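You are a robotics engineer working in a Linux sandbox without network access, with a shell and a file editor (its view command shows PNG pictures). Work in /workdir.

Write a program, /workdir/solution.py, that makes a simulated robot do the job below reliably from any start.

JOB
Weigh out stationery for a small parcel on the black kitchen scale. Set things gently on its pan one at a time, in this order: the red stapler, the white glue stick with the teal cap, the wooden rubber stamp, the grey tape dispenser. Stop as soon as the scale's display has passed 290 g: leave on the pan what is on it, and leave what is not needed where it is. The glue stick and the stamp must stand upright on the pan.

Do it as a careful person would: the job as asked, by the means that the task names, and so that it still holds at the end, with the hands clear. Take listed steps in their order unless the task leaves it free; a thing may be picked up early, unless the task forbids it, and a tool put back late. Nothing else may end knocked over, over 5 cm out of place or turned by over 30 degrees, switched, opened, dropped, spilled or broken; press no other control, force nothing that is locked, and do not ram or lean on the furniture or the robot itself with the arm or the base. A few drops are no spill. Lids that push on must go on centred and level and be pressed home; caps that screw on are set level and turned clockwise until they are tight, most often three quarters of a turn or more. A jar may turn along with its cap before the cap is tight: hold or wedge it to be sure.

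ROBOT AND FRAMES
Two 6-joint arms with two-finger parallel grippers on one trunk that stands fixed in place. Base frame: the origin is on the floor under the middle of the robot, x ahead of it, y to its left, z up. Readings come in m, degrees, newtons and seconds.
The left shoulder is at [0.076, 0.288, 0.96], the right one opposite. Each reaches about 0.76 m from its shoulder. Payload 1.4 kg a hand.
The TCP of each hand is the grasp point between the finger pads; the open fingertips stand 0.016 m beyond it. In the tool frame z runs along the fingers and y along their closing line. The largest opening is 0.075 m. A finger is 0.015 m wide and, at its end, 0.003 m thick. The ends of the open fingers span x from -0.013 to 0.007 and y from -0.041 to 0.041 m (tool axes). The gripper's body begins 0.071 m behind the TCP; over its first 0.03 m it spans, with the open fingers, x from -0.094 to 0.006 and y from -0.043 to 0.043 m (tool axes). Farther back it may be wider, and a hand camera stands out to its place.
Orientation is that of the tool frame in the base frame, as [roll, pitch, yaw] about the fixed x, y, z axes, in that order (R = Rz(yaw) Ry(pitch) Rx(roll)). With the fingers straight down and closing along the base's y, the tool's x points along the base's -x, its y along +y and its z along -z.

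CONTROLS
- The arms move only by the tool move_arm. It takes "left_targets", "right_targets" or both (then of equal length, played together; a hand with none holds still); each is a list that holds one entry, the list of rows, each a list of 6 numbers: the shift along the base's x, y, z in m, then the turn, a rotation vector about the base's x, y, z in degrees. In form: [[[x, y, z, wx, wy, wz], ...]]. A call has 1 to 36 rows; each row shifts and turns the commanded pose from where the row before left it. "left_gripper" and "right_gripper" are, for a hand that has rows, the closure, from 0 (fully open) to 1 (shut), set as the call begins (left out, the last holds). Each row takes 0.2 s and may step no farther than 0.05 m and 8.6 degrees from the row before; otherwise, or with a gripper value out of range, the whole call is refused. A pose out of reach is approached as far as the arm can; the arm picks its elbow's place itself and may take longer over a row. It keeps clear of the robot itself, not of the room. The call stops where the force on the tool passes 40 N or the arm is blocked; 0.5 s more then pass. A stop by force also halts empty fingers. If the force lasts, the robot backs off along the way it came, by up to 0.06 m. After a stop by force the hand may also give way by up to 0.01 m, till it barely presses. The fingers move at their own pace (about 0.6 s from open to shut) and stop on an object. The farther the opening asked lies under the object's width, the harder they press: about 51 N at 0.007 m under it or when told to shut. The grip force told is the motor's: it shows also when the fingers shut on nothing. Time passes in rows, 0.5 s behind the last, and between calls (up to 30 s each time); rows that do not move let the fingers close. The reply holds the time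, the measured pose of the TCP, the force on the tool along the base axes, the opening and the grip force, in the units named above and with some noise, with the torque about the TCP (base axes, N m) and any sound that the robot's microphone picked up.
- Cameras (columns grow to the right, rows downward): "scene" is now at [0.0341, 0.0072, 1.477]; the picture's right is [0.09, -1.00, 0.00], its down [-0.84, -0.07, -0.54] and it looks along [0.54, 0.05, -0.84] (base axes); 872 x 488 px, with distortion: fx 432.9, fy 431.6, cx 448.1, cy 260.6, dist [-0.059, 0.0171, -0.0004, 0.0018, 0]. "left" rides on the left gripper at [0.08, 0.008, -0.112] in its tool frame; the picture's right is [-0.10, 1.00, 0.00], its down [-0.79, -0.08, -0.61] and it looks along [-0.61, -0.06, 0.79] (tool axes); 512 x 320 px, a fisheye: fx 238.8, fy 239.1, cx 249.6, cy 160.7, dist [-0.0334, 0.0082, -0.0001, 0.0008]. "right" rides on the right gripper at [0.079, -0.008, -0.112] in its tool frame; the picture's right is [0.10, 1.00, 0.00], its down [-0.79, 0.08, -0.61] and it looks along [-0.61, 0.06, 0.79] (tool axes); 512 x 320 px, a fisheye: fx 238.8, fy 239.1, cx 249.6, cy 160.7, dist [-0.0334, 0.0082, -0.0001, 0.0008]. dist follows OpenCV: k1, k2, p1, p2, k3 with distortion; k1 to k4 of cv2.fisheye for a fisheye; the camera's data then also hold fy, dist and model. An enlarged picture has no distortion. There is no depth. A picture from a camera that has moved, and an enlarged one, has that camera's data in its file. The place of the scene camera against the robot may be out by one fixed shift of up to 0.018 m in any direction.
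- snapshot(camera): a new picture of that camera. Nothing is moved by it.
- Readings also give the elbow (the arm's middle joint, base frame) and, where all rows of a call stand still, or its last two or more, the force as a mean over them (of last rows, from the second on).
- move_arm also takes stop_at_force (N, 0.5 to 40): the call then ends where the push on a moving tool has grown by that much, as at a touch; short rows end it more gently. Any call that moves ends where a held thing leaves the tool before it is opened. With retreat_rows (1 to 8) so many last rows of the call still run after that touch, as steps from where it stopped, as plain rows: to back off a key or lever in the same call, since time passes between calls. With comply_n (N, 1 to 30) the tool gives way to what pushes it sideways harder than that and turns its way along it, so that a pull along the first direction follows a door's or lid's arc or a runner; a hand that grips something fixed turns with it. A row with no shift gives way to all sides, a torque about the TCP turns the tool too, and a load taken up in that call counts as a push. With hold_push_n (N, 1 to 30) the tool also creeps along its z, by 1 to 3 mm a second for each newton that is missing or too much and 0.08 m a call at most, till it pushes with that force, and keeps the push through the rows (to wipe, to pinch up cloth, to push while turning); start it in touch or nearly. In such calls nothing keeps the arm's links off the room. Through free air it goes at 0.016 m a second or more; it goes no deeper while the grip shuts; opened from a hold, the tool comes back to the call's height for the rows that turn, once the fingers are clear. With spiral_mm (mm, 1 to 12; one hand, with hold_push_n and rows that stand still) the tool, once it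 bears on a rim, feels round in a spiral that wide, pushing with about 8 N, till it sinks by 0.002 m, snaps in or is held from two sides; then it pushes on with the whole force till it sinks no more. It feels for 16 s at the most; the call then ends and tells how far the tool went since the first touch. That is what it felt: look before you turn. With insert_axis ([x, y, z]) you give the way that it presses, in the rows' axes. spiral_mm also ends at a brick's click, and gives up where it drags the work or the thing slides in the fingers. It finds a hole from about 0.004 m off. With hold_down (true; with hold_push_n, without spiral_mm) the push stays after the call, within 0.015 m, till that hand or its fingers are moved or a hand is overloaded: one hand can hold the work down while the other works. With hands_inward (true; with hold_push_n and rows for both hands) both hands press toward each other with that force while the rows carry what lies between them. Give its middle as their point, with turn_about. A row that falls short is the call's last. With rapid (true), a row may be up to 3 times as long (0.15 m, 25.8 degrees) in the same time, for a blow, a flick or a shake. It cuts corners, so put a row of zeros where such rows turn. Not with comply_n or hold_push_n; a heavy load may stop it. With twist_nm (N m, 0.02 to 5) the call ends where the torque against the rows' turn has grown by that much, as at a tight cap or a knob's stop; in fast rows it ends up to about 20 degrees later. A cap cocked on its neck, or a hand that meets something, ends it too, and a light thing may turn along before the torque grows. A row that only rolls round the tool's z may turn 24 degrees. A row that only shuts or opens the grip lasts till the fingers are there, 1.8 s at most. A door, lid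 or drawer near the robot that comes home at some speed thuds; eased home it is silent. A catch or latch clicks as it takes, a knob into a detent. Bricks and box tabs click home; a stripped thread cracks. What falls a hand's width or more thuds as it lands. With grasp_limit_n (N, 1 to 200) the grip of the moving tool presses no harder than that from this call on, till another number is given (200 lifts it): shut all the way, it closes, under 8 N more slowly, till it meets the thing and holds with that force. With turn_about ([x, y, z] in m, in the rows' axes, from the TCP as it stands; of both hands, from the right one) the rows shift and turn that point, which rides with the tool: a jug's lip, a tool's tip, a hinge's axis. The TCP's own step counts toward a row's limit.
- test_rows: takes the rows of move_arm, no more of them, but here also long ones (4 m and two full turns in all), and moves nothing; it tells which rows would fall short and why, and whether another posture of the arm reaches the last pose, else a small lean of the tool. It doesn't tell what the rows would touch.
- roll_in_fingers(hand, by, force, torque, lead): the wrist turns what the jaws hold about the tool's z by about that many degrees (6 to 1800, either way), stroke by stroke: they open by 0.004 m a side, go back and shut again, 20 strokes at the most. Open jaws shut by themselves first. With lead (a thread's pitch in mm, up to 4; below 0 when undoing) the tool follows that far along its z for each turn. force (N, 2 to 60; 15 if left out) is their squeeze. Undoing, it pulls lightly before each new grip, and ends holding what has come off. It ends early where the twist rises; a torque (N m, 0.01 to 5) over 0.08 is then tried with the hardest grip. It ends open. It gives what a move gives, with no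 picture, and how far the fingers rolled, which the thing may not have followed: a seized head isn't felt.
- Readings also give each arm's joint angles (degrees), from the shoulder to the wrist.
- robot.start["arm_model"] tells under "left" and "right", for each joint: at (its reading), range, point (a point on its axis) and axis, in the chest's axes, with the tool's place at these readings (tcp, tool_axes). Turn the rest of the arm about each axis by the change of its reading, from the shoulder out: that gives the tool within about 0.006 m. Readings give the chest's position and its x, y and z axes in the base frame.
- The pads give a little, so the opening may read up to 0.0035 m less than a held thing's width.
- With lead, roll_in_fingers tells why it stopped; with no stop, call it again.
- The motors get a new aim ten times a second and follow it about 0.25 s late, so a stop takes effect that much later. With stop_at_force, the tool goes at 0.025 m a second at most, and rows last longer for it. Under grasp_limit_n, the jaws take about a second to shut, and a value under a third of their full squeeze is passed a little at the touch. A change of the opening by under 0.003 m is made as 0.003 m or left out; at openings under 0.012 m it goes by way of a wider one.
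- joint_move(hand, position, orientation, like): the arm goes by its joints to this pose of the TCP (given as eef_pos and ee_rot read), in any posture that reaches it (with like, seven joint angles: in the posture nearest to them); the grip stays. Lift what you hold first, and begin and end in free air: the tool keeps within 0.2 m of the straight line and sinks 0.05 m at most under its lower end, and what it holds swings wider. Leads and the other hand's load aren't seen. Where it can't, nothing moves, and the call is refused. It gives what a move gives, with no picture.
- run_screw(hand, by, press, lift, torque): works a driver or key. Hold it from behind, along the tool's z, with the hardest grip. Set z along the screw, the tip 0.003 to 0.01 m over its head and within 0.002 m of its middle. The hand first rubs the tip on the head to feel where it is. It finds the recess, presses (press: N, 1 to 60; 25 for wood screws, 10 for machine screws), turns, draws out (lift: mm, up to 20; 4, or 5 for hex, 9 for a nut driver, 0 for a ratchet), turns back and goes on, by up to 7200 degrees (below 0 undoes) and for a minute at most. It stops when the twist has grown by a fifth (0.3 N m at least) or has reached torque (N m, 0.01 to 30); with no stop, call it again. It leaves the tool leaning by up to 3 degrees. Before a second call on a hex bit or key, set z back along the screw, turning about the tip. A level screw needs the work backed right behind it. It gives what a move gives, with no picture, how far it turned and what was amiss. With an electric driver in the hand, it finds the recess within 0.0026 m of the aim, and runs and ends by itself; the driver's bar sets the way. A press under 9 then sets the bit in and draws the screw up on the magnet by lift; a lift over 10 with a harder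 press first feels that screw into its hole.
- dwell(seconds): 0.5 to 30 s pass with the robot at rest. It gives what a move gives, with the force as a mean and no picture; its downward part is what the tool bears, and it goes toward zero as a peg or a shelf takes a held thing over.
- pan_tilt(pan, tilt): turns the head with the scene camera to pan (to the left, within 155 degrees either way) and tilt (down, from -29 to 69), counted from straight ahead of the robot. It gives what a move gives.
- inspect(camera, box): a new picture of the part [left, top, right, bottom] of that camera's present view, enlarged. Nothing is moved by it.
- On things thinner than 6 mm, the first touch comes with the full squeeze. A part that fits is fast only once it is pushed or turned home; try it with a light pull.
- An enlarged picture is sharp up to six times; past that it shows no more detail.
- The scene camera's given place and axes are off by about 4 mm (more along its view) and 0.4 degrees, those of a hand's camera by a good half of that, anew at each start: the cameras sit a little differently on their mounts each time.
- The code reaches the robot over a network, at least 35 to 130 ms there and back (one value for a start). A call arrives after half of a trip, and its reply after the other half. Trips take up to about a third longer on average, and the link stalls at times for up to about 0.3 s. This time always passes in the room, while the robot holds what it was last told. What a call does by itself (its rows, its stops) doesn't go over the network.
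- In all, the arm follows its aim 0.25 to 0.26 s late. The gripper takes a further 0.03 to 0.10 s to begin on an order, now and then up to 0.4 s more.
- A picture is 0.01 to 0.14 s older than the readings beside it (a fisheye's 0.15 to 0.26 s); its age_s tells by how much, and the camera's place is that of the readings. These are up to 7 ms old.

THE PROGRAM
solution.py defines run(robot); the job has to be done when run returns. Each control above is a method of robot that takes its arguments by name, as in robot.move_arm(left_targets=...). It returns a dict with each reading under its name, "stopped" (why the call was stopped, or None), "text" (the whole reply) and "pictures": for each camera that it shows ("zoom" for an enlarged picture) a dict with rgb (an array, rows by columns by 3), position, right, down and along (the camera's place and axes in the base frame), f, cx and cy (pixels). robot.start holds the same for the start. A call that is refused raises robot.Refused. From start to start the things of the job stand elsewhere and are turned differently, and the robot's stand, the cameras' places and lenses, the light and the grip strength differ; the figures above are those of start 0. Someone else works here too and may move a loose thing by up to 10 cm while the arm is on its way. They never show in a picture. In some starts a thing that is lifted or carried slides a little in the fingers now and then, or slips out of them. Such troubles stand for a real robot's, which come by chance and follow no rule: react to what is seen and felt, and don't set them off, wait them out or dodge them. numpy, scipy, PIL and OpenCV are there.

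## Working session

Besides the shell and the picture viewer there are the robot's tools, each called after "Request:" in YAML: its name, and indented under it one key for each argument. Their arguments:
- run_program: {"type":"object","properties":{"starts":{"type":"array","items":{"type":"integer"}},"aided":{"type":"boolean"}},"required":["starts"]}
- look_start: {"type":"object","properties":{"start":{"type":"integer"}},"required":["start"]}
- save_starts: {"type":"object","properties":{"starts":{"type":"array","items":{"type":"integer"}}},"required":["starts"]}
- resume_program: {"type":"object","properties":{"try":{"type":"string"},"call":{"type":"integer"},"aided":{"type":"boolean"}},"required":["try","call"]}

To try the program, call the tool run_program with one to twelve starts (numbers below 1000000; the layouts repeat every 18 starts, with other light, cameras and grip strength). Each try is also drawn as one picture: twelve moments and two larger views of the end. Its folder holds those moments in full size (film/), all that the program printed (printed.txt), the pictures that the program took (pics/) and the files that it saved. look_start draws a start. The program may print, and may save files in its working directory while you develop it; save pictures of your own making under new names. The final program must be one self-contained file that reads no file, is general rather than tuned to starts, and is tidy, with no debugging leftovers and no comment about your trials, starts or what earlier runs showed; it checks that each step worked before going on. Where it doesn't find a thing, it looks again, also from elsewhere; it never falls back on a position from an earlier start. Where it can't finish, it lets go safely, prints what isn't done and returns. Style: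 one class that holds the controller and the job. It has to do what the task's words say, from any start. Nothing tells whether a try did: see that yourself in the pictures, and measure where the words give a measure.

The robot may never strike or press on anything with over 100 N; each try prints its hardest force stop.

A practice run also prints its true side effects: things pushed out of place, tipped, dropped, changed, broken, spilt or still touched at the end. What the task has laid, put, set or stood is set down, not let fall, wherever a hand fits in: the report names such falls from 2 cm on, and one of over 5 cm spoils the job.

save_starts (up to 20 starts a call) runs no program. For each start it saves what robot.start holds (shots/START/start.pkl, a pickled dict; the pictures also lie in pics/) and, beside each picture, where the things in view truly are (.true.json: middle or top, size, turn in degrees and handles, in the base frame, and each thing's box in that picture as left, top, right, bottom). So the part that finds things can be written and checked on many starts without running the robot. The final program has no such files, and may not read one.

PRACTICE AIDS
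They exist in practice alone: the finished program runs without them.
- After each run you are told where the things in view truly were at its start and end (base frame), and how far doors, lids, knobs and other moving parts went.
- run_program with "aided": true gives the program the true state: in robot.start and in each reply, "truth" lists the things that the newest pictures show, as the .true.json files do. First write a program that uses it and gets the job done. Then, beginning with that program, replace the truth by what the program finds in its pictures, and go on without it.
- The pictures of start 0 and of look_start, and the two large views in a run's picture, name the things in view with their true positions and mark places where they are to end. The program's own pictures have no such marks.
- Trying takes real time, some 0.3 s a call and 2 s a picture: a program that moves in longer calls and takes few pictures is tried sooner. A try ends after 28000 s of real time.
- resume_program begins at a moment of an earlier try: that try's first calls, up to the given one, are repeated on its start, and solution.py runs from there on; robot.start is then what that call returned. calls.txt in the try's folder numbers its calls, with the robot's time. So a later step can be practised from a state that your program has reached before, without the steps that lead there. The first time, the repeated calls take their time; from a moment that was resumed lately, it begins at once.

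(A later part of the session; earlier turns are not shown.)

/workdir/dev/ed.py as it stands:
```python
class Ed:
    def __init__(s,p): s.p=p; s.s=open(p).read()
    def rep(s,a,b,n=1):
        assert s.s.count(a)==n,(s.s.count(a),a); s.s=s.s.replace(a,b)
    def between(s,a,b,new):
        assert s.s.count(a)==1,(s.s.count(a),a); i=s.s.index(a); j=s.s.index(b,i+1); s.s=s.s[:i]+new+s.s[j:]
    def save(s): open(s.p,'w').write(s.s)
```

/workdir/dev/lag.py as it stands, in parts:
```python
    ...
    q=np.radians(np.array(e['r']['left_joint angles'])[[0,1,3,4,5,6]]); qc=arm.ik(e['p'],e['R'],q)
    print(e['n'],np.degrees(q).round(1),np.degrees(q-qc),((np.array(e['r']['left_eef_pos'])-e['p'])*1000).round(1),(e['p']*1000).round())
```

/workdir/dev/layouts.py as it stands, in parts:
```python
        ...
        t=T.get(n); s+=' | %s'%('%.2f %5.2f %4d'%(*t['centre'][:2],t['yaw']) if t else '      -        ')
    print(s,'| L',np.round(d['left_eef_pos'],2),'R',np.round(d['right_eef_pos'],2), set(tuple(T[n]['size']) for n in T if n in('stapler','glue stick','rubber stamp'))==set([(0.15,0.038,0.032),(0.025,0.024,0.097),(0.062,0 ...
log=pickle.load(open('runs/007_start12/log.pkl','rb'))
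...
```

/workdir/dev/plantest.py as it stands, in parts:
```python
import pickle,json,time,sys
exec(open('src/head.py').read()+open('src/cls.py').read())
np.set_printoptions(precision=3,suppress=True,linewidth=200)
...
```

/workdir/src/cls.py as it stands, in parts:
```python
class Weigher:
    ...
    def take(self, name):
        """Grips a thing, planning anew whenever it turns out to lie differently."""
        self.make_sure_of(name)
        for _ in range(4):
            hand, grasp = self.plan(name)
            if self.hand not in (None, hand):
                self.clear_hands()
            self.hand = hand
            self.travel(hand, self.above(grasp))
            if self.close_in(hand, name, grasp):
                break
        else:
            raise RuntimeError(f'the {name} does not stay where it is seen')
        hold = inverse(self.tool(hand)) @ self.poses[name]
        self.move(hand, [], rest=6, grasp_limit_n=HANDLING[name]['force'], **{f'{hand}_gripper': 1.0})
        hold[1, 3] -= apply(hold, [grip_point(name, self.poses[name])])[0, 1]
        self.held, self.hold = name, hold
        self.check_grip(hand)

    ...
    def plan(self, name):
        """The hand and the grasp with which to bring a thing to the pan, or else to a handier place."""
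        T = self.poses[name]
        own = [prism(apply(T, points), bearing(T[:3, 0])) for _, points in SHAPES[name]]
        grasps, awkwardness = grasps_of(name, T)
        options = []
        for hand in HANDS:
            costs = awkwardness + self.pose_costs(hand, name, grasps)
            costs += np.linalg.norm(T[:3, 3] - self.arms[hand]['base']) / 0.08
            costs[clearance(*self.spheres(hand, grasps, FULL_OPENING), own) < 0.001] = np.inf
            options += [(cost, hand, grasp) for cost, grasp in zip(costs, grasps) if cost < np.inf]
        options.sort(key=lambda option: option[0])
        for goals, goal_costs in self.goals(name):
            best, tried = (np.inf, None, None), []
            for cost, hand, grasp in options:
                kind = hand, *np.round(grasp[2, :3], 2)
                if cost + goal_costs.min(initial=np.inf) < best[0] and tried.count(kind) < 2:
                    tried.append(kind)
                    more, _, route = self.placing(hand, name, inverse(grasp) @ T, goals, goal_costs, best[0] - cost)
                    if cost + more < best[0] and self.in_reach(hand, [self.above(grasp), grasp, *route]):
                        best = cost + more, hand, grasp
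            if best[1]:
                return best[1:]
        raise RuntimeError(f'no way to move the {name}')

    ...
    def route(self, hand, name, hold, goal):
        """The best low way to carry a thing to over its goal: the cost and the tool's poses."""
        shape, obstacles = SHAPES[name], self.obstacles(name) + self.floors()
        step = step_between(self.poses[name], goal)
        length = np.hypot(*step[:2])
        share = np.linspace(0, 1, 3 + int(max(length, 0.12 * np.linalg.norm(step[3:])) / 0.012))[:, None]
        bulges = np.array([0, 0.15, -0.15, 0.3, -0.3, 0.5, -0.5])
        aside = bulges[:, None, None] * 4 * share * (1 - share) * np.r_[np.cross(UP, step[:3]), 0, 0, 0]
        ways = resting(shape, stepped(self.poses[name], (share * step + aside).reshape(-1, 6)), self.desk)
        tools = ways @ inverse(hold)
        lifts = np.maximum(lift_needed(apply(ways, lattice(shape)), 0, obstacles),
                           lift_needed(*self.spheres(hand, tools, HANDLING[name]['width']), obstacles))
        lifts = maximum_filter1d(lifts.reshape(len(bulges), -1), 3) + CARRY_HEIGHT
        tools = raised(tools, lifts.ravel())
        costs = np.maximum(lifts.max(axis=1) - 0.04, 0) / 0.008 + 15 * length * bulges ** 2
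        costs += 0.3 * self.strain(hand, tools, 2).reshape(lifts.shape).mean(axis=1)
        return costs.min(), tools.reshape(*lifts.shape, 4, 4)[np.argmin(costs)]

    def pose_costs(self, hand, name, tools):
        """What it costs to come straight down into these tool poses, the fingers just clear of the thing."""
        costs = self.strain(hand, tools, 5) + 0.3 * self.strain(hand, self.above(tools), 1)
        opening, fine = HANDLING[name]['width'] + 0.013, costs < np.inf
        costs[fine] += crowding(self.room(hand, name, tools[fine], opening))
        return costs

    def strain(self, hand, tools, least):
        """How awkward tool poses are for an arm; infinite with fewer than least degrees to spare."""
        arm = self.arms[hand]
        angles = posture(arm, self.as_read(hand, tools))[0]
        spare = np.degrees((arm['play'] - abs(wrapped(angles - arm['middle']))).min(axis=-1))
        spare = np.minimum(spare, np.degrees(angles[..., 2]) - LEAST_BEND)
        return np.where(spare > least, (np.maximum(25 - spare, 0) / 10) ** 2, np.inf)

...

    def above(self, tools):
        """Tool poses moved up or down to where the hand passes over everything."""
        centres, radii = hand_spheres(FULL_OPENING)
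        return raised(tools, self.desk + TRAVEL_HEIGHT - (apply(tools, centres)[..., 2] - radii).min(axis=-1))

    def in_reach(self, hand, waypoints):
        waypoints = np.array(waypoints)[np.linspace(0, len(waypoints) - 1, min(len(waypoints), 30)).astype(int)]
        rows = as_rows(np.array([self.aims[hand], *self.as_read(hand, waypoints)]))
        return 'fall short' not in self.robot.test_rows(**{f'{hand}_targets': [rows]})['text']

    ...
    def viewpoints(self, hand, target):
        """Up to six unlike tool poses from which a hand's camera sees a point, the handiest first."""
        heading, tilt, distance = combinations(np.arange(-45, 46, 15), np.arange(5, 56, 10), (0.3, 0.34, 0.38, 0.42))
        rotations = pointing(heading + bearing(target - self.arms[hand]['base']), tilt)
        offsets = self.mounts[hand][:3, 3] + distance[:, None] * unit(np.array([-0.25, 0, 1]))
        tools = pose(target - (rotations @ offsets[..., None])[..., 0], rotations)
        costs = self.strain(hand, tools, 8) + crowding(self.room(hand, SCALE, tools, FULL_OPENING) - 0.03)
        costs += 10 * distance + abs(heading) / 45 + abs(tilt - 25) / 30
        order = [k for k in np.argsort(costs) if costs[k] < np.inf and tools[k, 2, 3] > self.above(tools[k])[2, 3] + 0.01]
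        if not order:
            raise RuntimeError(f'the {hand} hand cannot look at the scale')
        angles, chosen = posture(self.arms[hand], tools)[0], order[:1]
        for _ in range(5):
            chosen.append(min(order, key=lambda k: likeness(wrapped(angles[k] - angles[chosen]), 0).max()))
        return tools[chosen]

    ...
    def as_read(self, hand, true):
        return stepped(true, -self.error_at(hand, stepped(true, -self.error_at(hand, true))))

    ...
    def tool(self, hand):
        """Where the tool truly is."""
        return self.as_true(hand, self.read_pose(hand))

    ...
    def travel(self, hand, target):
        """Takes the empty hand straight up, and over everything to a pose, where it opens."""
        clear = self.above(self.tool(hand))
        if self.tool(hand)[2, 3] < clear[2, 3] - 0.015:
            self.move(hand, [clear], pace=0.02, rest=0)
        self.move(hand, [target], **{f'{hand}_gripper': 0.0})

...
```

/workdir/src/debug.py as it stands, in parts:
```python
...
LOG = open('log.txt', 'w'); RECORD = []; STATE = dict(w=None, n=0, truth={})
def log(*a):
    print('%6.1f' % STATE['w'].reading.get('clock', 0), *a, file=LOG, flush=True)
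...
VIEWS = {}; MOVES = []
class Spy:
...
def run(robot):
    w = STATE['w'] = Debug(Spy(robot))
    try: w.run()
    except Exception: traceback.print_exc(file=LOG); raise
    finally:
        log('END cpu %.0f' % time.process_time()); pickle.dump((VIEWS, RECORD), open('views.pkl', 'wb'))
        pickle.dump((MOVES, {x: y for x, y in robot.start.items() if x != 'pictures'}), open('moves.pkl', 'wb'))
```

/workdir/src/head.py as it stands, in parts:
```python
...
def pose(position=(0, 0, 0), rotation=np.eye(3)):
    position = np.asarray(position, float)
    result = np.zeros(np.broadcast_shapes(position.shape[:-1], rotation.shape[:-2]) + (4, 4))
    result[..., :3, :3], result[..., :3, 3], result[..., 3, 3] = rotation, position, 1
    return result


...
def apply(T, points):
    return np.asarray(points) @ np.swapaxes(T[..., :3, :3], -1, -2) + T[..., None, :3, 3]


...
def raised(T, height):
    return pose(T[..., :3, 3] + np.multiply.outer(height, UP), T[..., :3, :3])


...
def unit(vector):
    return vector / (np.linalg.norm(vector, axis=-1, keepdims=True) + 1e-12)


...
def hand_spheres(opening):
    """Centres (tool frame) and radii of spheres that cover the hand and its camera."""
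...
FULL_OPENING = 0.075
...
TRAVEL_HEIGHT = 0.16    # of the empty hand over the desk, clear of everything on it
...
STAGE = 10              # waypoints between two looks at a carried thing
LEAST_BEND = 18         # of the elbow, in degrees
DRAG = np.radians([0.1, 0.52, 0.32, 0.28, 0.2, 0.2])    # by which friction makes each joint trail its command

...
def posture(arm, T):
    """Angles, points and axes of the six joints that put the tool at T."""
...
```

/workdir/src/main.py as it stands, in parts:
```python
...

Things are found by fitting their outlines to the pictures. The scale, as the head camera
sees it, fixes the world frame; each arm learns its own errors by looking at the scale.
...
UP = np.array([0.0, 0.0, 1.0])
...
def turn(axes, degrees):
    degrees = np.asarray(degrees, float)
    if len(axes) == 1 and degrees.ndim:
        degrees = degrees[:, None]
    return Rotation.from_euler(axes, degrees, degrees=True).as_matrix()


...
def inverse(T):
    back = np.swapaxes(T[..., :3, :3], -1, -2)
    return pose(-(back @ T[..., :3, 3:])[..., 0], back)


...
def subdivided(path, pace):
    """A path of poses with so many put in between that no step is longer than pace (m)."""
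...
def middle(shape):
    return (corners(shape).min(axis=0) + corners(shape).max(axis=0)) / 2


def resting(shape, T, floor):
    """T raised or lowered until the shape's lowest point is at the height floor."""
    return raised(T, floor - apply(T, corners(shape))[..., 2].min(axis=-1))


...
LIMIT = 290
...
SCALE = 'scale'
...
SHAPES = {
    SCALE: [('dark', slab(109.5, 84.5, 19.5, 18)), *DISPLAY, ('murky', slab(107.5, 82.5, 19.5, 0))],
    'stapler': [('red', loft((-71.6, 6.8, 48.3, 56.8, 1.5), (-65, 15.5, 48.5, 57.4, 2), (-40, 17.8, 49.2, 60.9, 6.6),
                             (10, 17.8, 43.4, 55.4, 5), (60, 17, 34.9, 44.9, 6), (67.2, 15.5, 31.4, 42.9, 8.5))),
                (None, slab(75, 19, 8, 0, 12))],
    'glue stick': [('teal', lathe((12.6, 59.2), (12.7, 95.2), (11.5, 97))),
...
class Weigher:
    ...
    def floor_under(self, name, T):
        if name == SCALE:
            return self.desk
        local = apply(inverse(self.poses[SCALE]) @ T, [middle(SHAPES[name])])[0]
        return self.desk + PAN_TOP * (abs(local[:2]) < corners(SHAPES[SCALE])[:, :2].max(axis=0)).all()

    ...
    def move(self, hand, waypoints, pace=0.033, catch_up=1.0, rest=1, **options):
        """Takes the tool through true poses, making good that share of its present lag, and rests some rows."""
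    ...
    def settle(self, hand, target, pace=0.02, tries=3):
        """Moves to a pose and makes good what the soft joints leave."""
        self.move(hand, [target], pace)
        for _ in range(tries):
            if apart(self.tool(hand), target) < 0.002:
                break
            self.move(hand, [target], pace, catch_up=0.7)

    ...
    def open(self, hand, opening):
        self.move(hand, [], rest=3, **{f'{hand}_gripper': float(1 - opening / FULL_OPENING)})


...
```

```bash
cd /workdir && cat > /tmp/e2.py <<'EOF'
import sys; sys.path.insert(0,'dev')
from ed import Ed
e=Ed('src/head.py')
e.rep("LEAST_BEND = 18         # of the elbow, in degrees\n","LEAST_BEND = 12         # of the elbow, in degrees\n")
e.save()
e=Ed('src/cls.py')
e.rep("self.travel(hand, self.above(grasp))","self.travel(hand, self.above(hand, grasp))")
e.rep("[self.above(grasp), grasp, *route]","[self.above(hand, grasp), grasp, *route]")
e.rep("costs = self.strain(hand, tools, 5) + 0.3 * self.strain(hand, self.above(tools), 1)",
      "costs = self.strain(hand, tools, 2 if self.held else 7) + 0.3 * self.strain(hand, self.above(hand, tools), 1)")
e.rep("np.degrees(angles[..., 2]) - LEAST_BEND)","0.6 * (np.degrees(angles[..., 2]) - LEAST_BEND))")
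e.rep("costs += 0.3 * self.strain(hand, tools, 2)","costs += 0.3 * self.strain(hand, tools, 1)")
e.between("    def above(self","    def in_reach(",'''    def above(self, hand, tools):
        """Tool poses moved to where the hand passes over everything, and drawn in where the arm is stretched."""
        centres, radii = hand_spheres(FULL_OPENING)
        tools = raised(tools, self.desk + TRAVEL_HEIGHT - (apply(tools, centres)[..., 2] - radii).min(axis=-1))
        points = posture(self.arms[hand], self.as_read(hand, tools))[1]
        span = points[..., 3, :] - points[..., 1, :]
        excess = np.linalg.norm(span, axis=-1, keepdims=True) - 0.96 * sum(self.arms[hand]['lengths'][1:3])
        return pose(tools[..., :3, 3] - np.maximum(excess, 0) * unit(span) * [1, 1, 0], tools[..., :3, :3])

''')
e.rep("""        order = [k for k in np.argsort(costs) if costs[k] < np.inf and tools[k, 2, 3] > self.above(tools[k])[2, 3] + 0.01]
""","""        costs[tools[:, 2, 3] < self.above(hand, tools)[:, 2, 3] + 0.01] = np.inf
        order = [k for k in np.argsort(costs) if costs[k] < np.inf]
""")
e.rep("clear = self.above(self.tool(hand))","clear = self.above(hand, self.tool(hand))")
e.save()
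EOF
python3 /tmp/e2.py && (python3 dev/plantest2.py moved 108 2>&1 | cut -c1-260 | tail -30 & python3 dev/plantest.py 2>&1 | cut -c1-260; wait)
```

```text
 0 r h -47 t 40 s0.0>h   0 t 40 s0.0 ( 18,-50, 180) z37 0.1s | l h -90 t 55 s0.0>h -31 t 55 s0.3 ( 48, 30, -80) z37 0.8s | l h -75 t 45 s0.0>h -28 t 45 s0.0 (-12, 40, 180) z37 0.2s [6, 6]
 1 r h -24 t 30 s0.0>h   0 t 30 s0.0 ( 18,-40, 180) z37 0.1s | r h -15 t 40 s0.0>h   4 t 40 s0.0 ( 58, 30, 120) z37 0.3s | r h   0 t 30 s0.0>h -19 t 30 s0.0 (-12, 40,-160) z37 0.3s [6, 6]
 2 r h  84 t 20 s0.0>h  -0 t 20 s0.1 ( 18,-40, 180) z37 0.0s | l h  30 t 45 s0.0>h -11 t 45 s0.0 ( 58, 30, 160) z38 0.4s | l h -75 t 35 s0.0>h -71 t 35 s0.0 (-12, 40,  30) z37 0.3s [6, 6]
 3 r h  44 t 25 s0.0>h  -0 t 25 s0.0 ( 18,-40, 180) z37 0.0s | l h -30 t 45 s0.0>h -33 t 45 s0.0 ( 58, 30, 110) z38 0.3s | l h -60 t 30 s0.0>h -33 t 30 s0.0 ( -2, 40, -90) z38 0.2s [6, 6]
 4 r h -20 t 20 s0.0>h   0 t 20 s0.0 ( 18,-40, 180) z37 0.0s | r h  30 t 30 s0.0>h  31 t 30 s0.0 ( 58, 30,-120) z37 0.2s | r h   0 t 25 s0.0>h -42 t 25 s0.0 (-12, 40,   0) z37 0.4s [6, 6]
 5 r h  70 t 30 s0.0>h  10 t 30 s0.7 ( 18,-40,-170) z37 0.1s | l h -30 t 50 s0.0>h -29 t 50 s0.3 ( 48, 40,   0) z37 0.6s | l h -75 t 40 s0.0>h -32 t 40 s0.0 (-12, 40, -90) z38 0.3s [6, 6]
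 6 r h  82 t 25 s0.0>h  -0 t 25 s1.4 ( 18,-40,   0) z37 0.1s | l h   0 t 45 s0.0>h -25 t 45 s0.8 ( 48, 30, 110) z38 0.4s | l h -75 t 40 s0.0>h -59 t 40 s0.0 (-12, 40,   0) z37 0.3s [6, 6]
 7 r h   0 t 20 s0.0>h   0 t 20 s0.0 ( 18,-40,   0) z37 0.0s | r h  45 t 25 s0.0>h  46 t 25 s0.0 ( 58, 30,-160) z38 0.2s | l h -90 t 35 s0.0>h -32 t 35 s0.0 (-12, 40, 170) z37 0.2s [6, 6]
 8 r h -24 t 20 s0.0>h   0 t 20 s0.0 ( 18,-40,   0) z37 0.0s | l h-105 t 30 s0.0>h -77 t 30 s0.0 ( 58, 30, 100) z37 0.2s | l h -75 t 30 s0.0>h -68 t 30 s0.0 (-12, 40,   0) z37 0.2s [6, 6]
 9 r h -48 t 20 s0.0>h  -0 t 20 s0.0 ( 18,-40, 180) z37 0.0s | r h  90 t 25 s0.0>h  82 t 25 s0.0 ( 58, 30,  70) z37 0.2s | r h  15 t 25 s0.0>h  38 t 25 s0.0 (-12, 30, -10) z37 0.3s [6, 6]
10 r h  82 t 20 s0.0>h   0 t 20 s0.0 ( 18,-40,   0) z37 0.0s | l h-105 t 40 s0.0>h -49 t 40 s0.0 ( 58, 30, 180) z37 0.4s | l h -75 t 30 s0.0>h -57 t 30 s0.0 (-12, 40,  90) z37 0.2s [6, 6]
11 r h  52 t 20 s0.0>h  -0 t 20 s0.0 ( 18,-40, 180) z37 0.0s | r h  30 t 35 s0.0>h  26 t 35 s0.0 ( 58, 30, 140) z37 0.4s | l h-105 t 30 s0.0>h -16 t 30 s0.0 (-12, 40, 180) z38 0.2s [6, 6]
12 r h -25 t 20 s0.0>h   0 t 20 s0.0 ( 18,-40, 180) z37 0.0s | l h -90 t 35 s0.0>h -73 t 35 s0.0 ( 58, 30,-170) z37 0.3s | l h -75 t 25 s0.0>h -32 t 25 s0.0 (-12, 40, 180) z37 0.2s [6, 6]
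13 r h -12 t 25 s0.0>h  -0 t 25 s0.0 ( 18,-40,   0) z37 0.0s | l h -30 t 45 s0.0>h -32 t 45 s0.0 ( 58, 30,  70) z37 0.4s | l h -90 t 30 s0.0>h -38 t 30 s0.0 (-12, 40,   0) z37 0.2s [6, 6]
14 r h  63 t 30 s0.0>h  10 t 30 s0.0 ( 18,-40,-170) z37 0.0s | l h -45 t 35 s0.0>h -51 t 35 s0.0 ( 48, 30,-150) z37 0.3s | l h -60 t 30 s0.0>h -29 t 30 s0.0 (-12, 40,-140) z37 0.2s [6, 6]
15 r h  70 t 20 s0.0>h  -0 t 20 s0.0 ( 18,-40, 180) z37 0.1s | l h -45 t 35 s0.0>h -41 t 35 s0.0 ( 58, 30,-140) z37 0.3s | l h -75 t 25 s0.0>h -31 t 25 s0.0 (-12, 40,   0) z37 0.2s [6, 6]
16 r h -11 t 40 s0.0>h   0 t 40 s0.3 ( 18,-50, 180) z37 0.1s | l h -30 t 60 s0.0>h -31 t 60 s0.4 ( 48, 30,  70) z37 0.6s | l h -75 t 45 s0.0>h -36 t 45 s0.1 (-12, 40,-140) z37 0.3s [6, 6]
17 r h -18 t 20 s0.0>h   0 t 20 s0.0 ( 18,-40,   0) z37 0.0s | r h  45 t 25 s0.0>h  41 t 25 s0.0 ( 58, 30,  90) z37 0.2s | l h-120 t 30 s0.0>h -17 t 30 s0.0 (-12, 40, 170) z37 0.3s [6, 6]
moved ok 1.0 legs [  0 108]
```

```bash
cd /workdir && cat > src/inject.py <<'EOF'


# ---- practice only: stage troubles, to try the recovery
import os, json
def edge_distance(w, T, name):
    c = apply(inverse(w.poses[SCALE]) @ T, [middle(SHAPES[name])])[..., 0, :2]
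    return (abs(c) - [0.1095, 0.0845]).max(axis=-1)
class Staged(Debug):
    plot = []
    def due(s, kind, name=None):
        for p in s.plot:
            if p[0] == kind and (name is None or p[1] == name):
                s.plot.remove(p); log('STAGED', p); return p
    def plan_carrying(s, hand, name, goal):
        goal, route = super().plan_carrying(hand, name, goal)
        p = s.due('drop', name) or s.due('topple', name) or s.due('fail', name)
        if p:
            route = subdivided(route, 0.002); d = edge_distance(s, route @ s.hold, name)
            k = int(np.argmax(d < p[2])) if (d < p[2]).any() else len(d) - 1
            s.move(hand, route[list(range(0, k, 6)) + [k]], pace=0.012)
            if p[0] == 'fail': raise RuntimeError('staged failure')
            if p[0] == 'topple':
                T = s.tool(hand) @ s.hold; tool = s.tool(hand)
                R = Rotation.from_rotvec(np.radians(p[3]) * tool[:3, 1] + np.radians(p[4]) * np.cross(tool[:3, 1], UP)).as_matrix()
                G = resting(SHAPES[name], pose(tool[:3, 3], R) @ pose(-tool[:3, 3]) @ T, s.floor_under(name, T) + 0.01)
                s.settle(hand, G @ inverse(s.hold), pace=0.012)
            s.held = None; s.lost.add(name); s.open(hand, 0.075)
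            raise RuntimeError('staged slip')
        return goal, route
    def take(s, name):
        p = s.due('moved', name)
        if p:
            T = s.poses[p[2]]; s.poses[p[2]] = pose(T[:3, 3] + [p[3], p[4], 0], turn('z', p[5]) @ T[:3, :3])
        return super().take(name)
    def close_in(s, hand, name, grasp):
        return super().close_in(hand, name, grasp)
    def read_display(s, camera):
        return None if camera == 'scene' and ['blind'] in s.plot else super().read_display(camera)
    def find(s, view, name):
        if view['name'] == 'scene' and ['hide', name] in s.plot and name not in s.begun[:-1] and not s.__dict__.get('shown'): return
        super().find(view, name)
        if ['hide', name] in s.plot and name not in s.lost: s.shown = True
def run(robot):
    global LIMIT
    w = STATE['w'] = Staged(Spy(robot))
    key = '%.4f' % sum(robot.start['left_eef_pos'] + robot.start['right_eef_pos'])
    log('CWD', os.getcwd(), key)
    digits = ''.join(c if c.isdigit() else ' ' for c in os.getcwd().split('start')[-1]).split() if 'start' in os.getcwd() else []
    w.plot = list(PLOTS[int(digits[0]) // 18 % len(PLOTS)] if digits else PLOTS[int(robot.start['pictures']['scene']['rgb'].sum()) % len(PLOTS)])
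    print('staged', w.plot)
    if ['limit'] in w.plot: LIMIT = 400
    try: w.run()
    except Exception: traceback.print_exc(file=LOG); raise
    finally:
        log('END cpu %.0f' % time.process_time()); pickle.dump((VIEWS, RECORD), open('views.pkl', 'wb'))
EOF
cat > build.sh <<'EOF'
#!/bin/bash
# build.sh [debug | staged]
cd /workdir
cat src/head.py src/cls.py > src/main.py
if [ "$1" = debug ]; then cat src/main.py src/debug.py > solution.py
elif [ "$1" = staged ]; then cat src/main.py src/debug.py src/inject.py src/plots.py > solution.py
else cp src/main.py solution.py; fi
python3 -c "import ast;ast.parse(open('solution.py').read())" && wc -l solution.py
EOF
cat > src/plots.py <<'EOF'
PLOTS = [
 [['drop', 'stapler', 0.004], ['topple', 'glue stick', 0.08, 30, 0], ['topple', 'rubber stamp', 0.1, 0, 35]],
 [['drop', 'stapler', 0.012], ['drop', 'glue stick', 0.004], ['drop', 'rubber stamp', 0.004]],
 [['moved', 'stapler', 'stapler', -0.08, 0.05, 20], ['moved', 'glue stick', 'glue stick', 0.0, 0.09, 0], ['moved', 'rubber stamp', 'scale', 0.05, -0.05, 10]],
 [['limit']],
]
EOF
./build.sh staged; python3 -c "print([(s,s%18,s//18%4) for s in (2163,2182,2203,2216)])"
```

```text
1398 solution.py
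[(2163, 3, 0), (2182, 4, 1), (2203, 7, 2), (2216, 2, 3)]
```

Request:
run_program:
  starts: [2163,2182,2203,2216]
  aided: true

```text
start 2163: the program ran to its end; ended at 346 s after 336 calls; force stops 0; side effects: stapler tipped; picture: runs/014_start2163/film.png
truly, at the start (base frame, m): stapler middle [0.55, -0.232, 0.756], turned -136.0 degrees; kitchen scale pan top [0.528, -0.064, 0.758], turned -90.0 degrees; glue stick middle [0.421, 0.152, 0.788], turned 113.0 degrees; rubber stamp middle [0.371, 0.286, 0.779], turned -117.0 degrees; tape dispenser middle [0.474, -0.378, 0.776], turned -170.0 degrees; brown paper bag middle [0.38, -0.675, 0.885]; kitchen scale middle [0.51, -0.064, 0.749], turned -90.0 degrees; kitchen scale tare button middle [0.424, -0.119, 0.759], slid to -0.0 (shut 0.0, open 0.002); stapler arm middle [0.549, -0.233, 0.781], turned to -0.0 degrees (shut 0.0, open 9.0)
truly, at the end (base frame, m): stapler middle [0.529, -0.093, 0.777], turned 178.0 degrees; kitchen scale pan top [0.528, -0.064, 0.758], turned -90.0 degrees; glue stick middle [0.559, -0.034, 0.806], turned 101.0 degrees; rubber stamp middle [0.499, -0.026, 0.797], turned -20.0 degrees; tape dispenser middle [0.474, -0.378, 0.776], turned -170.0 degrees; brown paper bag middle [0.38, -0.675, 0.885]; kitchen scale tare button middle [0.424, -0.119, 0.759], slid to -0.0 (shut 0.0, open 0.002)
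truly, parts that move: kitchen scale tare button slides from 0 (shut) to 2 (open) mm: -0 at the start, -0 to -0 on the way, -0 at the end; stapler arm turns from 0 (shut) to 9 (open) degrees: -0 at the start, -0 to 9 on the way, -0 at the end; button of the rear black pen slides from 0 (shut) to 6 (open) mm: -0 at the start, -0 to -0 on the way, -0 at the end; button of the front black pen slides from 0 (shut) to 6 (open) mm: -0 at the start, -0 to -0 on the way, -0 at the end
staged [['drop', 'stapler', 0.004], ['topple', 'glue stick', 0.08, 30, 0], ['topple', 'rubber stamp', 0.1, 0, 35]]
The display reads 0 g.
Starting over: staged slip
The display reads 230 g.
Starting over: staged slip
The display reads 270 g.
Starting over: staged slip
The display reads 315 g.

start 2182: the program ran to its end; ended at 347 s after 283 calls; force stops 0; side effects: stapler tipped; picture: runs/014_start2182/film.png
truly, at the start (base frame, m): stapler middle [0.437, -0.328, 0.756], turned 160.0 degrees; kitchen scale pan top [0.528, -0.187, 0.758], turned -90.0 degrees; glue stick middle [0.333, -0.01, 0.788], turned -121.0 degrees; rubber stamp middle [0.344, 0.075, 0.779], turned 42.0 degrees; tape dispenser middle [0.484, -0.466, 0.776], turned -165.0 degrees; stapler arm middle [0.436, -0.328, 0.781], turned to -0.0 degrees (shut 0.0, open 9.0); kitchen scale tare button middle [0.424, -0.242, 0.759], slid to -0.0 (shut 0.0, open 0.002); kitchen scale middle [0.51, -0.187, 0.749], turned -90.0 degrees
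truly, at the end (base frame, m): stapler middle [0.54, -0.221, 0.777], turned 177.0 degrees; kitchen scale pan top [0.528, -0.187, 0.758], turned -90.0 degrees; glue stick middle [0.473, -0.134, 0.806], turned 51.0 degrees; rubber stamp middle [0.54, -0.147, 0.797], turned 170.0 degrees; tape dispenser middle [0.484, -0.466, 0.776], turned -165.0 degrees; kitchen scale tare button middle [0.424, -0.242, 0.759], slid to -0.0 (shut 0.0, open 0.002); stapler arm middle [0.537, -0.246, 0.776], turned to -0.0 degrees (shut 0.0, open 9.0); brown paper bag middle [0.38, -0.775, 0.885]; kitchen scale middle [0.51, -0.187, 0.749], turned -90.0 degrees
truly, parts that move: stapler arm turns from 0 (shut) to 9 (open) degrees: -0 at the start, -0 to 9 on the way, -0 at the end; kitchen scale tare button slides from 0 (shut) to 2 (open) mm: -0 at the start, -0 to -0 on the way, -0 at the end; button of the front black pen slides from 0 (shut) to 6 (open) mm: -0 at the start, -0 to -0 on the way, -0 at the end; button of the side black pen slides from 0 (shut) to 6 (open) mm: -0 at the start, -0 to -0 on the way, -0 at the end; button of the rear black pen slides from 0 (shut) to 6 (open) mm: -0 at the start, -0 to -0 on the way, -0 at the end
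staged [['drop', 'stapler', 0.012], ['drop', 'glue stick', 0.004], ['drop', 'rubber stamp', 0.004]]
The display reads 0 g.
Starting over: staged slip
The display reads 230 g.
Starting over: staged slip
The display reads 270 g.
Starting over: staged slip
The display reads 315 g.

start 2203: the program ran to its end; ended at 249 s after 251 calls; force stops 0; side effects: none; picture: runs/014_start2203/film.png
truly, at the start (base frame, m): stapler middle [0.38, -0.329, 0.756], turned 0.0 degrees; kitchen scale pan top [0.478, -0.159, 0.758], turned -90.0 degrees; glue stick middle [0.311, -0.058, 0.788], turned -161.0 degrees; rubber stamp middle [0.382, 0.172, 0.779], turned 112.0 degrees; tape dispenser middle [0.433, -0.463, 0.776], turned 41.0 degrees; stapler arm middle [0.381, -0.329, 0.781], turned to -0.0 degrees (shut 0.0, open 9.0); kitchen scale tare button middle [0.374, -0.214, 0.759], slid to -0.0 (shut 0.0, open 0.002); kitchen scale middle [0.46, -0.159, 0.749], turned -90.0 degrees; green highlighter cap middle [0.711, -0.395, 0.847], turned -163.0 degrees; black pen middle [0.719, -0.404, 0.803], turned 170.0 degrees; teal marker cap middle [0.747, -0.378, 0.857], turned -164.0 degrees; black pen middle [0.727, -0.416, 0.8], turned 151.0 degrees; blue pen middle [0.737, -0.423, 0.801], turned 152.0 degrees; speckled pen cup middle [0.736, -0.409, 0.79], turned -90.0 degrees; black pen middle [0.747, -0.414, 0.8], turned 144.0 degrees; brown paper bag middle [0.33, -0.775, 0.885]
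truly, at the end (base frame, m): stapler middle [0.473, -0.2, 0.774], turned 0.0 degrees; kitchen scale pan top [0.478, -0.159, 0.758], turned -90.0 degrees; glue stick middle [0.516, -0.131, 0.806], turned -159.0 degrees; rubber stamp middle [0.45, -0.119, 0.797], turned 0.0 degrees; tape dispenser middle [0.433, -0.463, 0.776], turned 41.0 degrees; kitchen scale tare button middle [0.374, -0.214, 0.759], slid to -0.0 (shut 0.0, open 0.002); stapler arm middle [0.474, -0.2, 0.799], turned to -0.0 degrees (shut 0.0, open 9.0); brown paper bag middle [0.33, -0.775, 0.885]; kitchen scale middle [0.46, -0.159, 0.749], turned -90.0 degrees
truly, parts that move: stapler arm turns from 0 (shut) to 9 (open) degrees: -0 at the start, -0 to 0.1 on the way, -0 at the end; kitchen scale tare button slides from 0 (shut) to 2 (open) mm: -0 at the start, -0 to -0 on the way, -0 at the end; button of the front black pen slides from 0 (shut) to 6 (open) mm: -0 at the start, -0 to -0 on the way, -0 at the end; button of the side black pen slides from 0 (shut) to 6 (open) mm: -0 at the start, -0 to -0 on the way, -0 at the end; button of the rear black pen slides from 0 (shut) to 6 (open) mm: -0 at the start, -0 to -0 on the way, -0 at the end
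staged [['moved', 'stapler', 'stapler', -0.08, 0.05, 20], ['moved', 'glue stick', 'glue stick', 0.0, 0.09, 0], ['moved', 'rubber stamp', 'scale', 0.05, -0.05, 10]]
The display reads 0 g.
The display reads 230 g.
The display reads 270 g.
The display reads 315 g.

start 2216: the program ran to its end; ended at 659 s after 702 calls; force stops 0; side effects: tape dispenser was pushed out of place; tape dispenser was to be left alone; picture: runs/014_start2216/film.png
truly, at the start (base frame, m): stapler middle [0.474, -0.243, 0.756], turned -96.0 degrees; kitchen scale pan top [0.536, -0.05, 0.758], turned -90.0 degrees; glue stick middle [0.338, 0.12, 0.788], turned -159.0 degrees; rubber stamp middle [0.378, 0.198, 0.779], turned 26.0 degrees; tape dispenser middle [0.442, -0.401, 0.776], turned -31.0 degrees; brown paper bag middle [0.33, -0.725, 0.885]; kitchen scale tare button middle [0.432, -0.105, 0.759], slid to -0.0 (shut 0.0, open 0.002); kitchen scale middle [0.518, -0.05, 0.749], turned -90.0 degrees; stapler arm middle [0.474, -0.244, 0.781], turned to -0.0 degrees (shut 0.0, open 9.0); green highlighter cap middle [0.711, -0.345, 0.847], turned -163.0 degrees
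truly, at the end (base frame, m): stapler middle [0.539, -0.11, 0.774], turned -179.0 degrees; kitchen scale pan top [0.536, -0.05, 0.758], turned -90.0 degrees; glue stick middle [0.585, 0.008, 0.806], turned -114.0 degrees; rubber stamp middle [0.507, -0.001, 0.797], turned 0.0 degrees; tape dispenser middle [0.427, -0.195, 0.776], turned 0.0 degrees; brown paper bag middle [0.33, -0.725, 0.885]; kitchen scale tare button middle [0.432, -0.105, 0.759], slid to -0.0 (shut 0.0, open 0.002)
truly, parts that move: kitchen scale tare button slides from 0 (shut) to 2 (open) mm: -0 at the start, -0 to -0 on the way, -0 at the end; stapler arm turns from 0 (shut) to 9 (open) degrees: -0 at the start, -0 to 0.3 on the way, -0 at the end; button of the front black pen slides from 0 (shut) to 6 (open) mm: -0 at the start, -0 to -0 on the way, -0 at the end; button of the side black pen slides from 0 (shut) to 6 (open) mm: -0 at the start, -0 to -0 on the way, -0 at the end; button of the blue pen slides from 0 (shut) to 6 (open) mm: -0 at the start, -0 to -0 on the way, -0 at the end; button of the rear black pen slides from 0 (shut) to 6 (open) mm: -0 at the start, -0 to -0 on the way, -0 at the end
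staged [['limit']]
The display reads 0 g.
The display reads 230 g.
The display reads 270 g.
The display reads 315 g.
Not done: the display was not seen to pass 400 g; not placed: tape dispenser; None.
```

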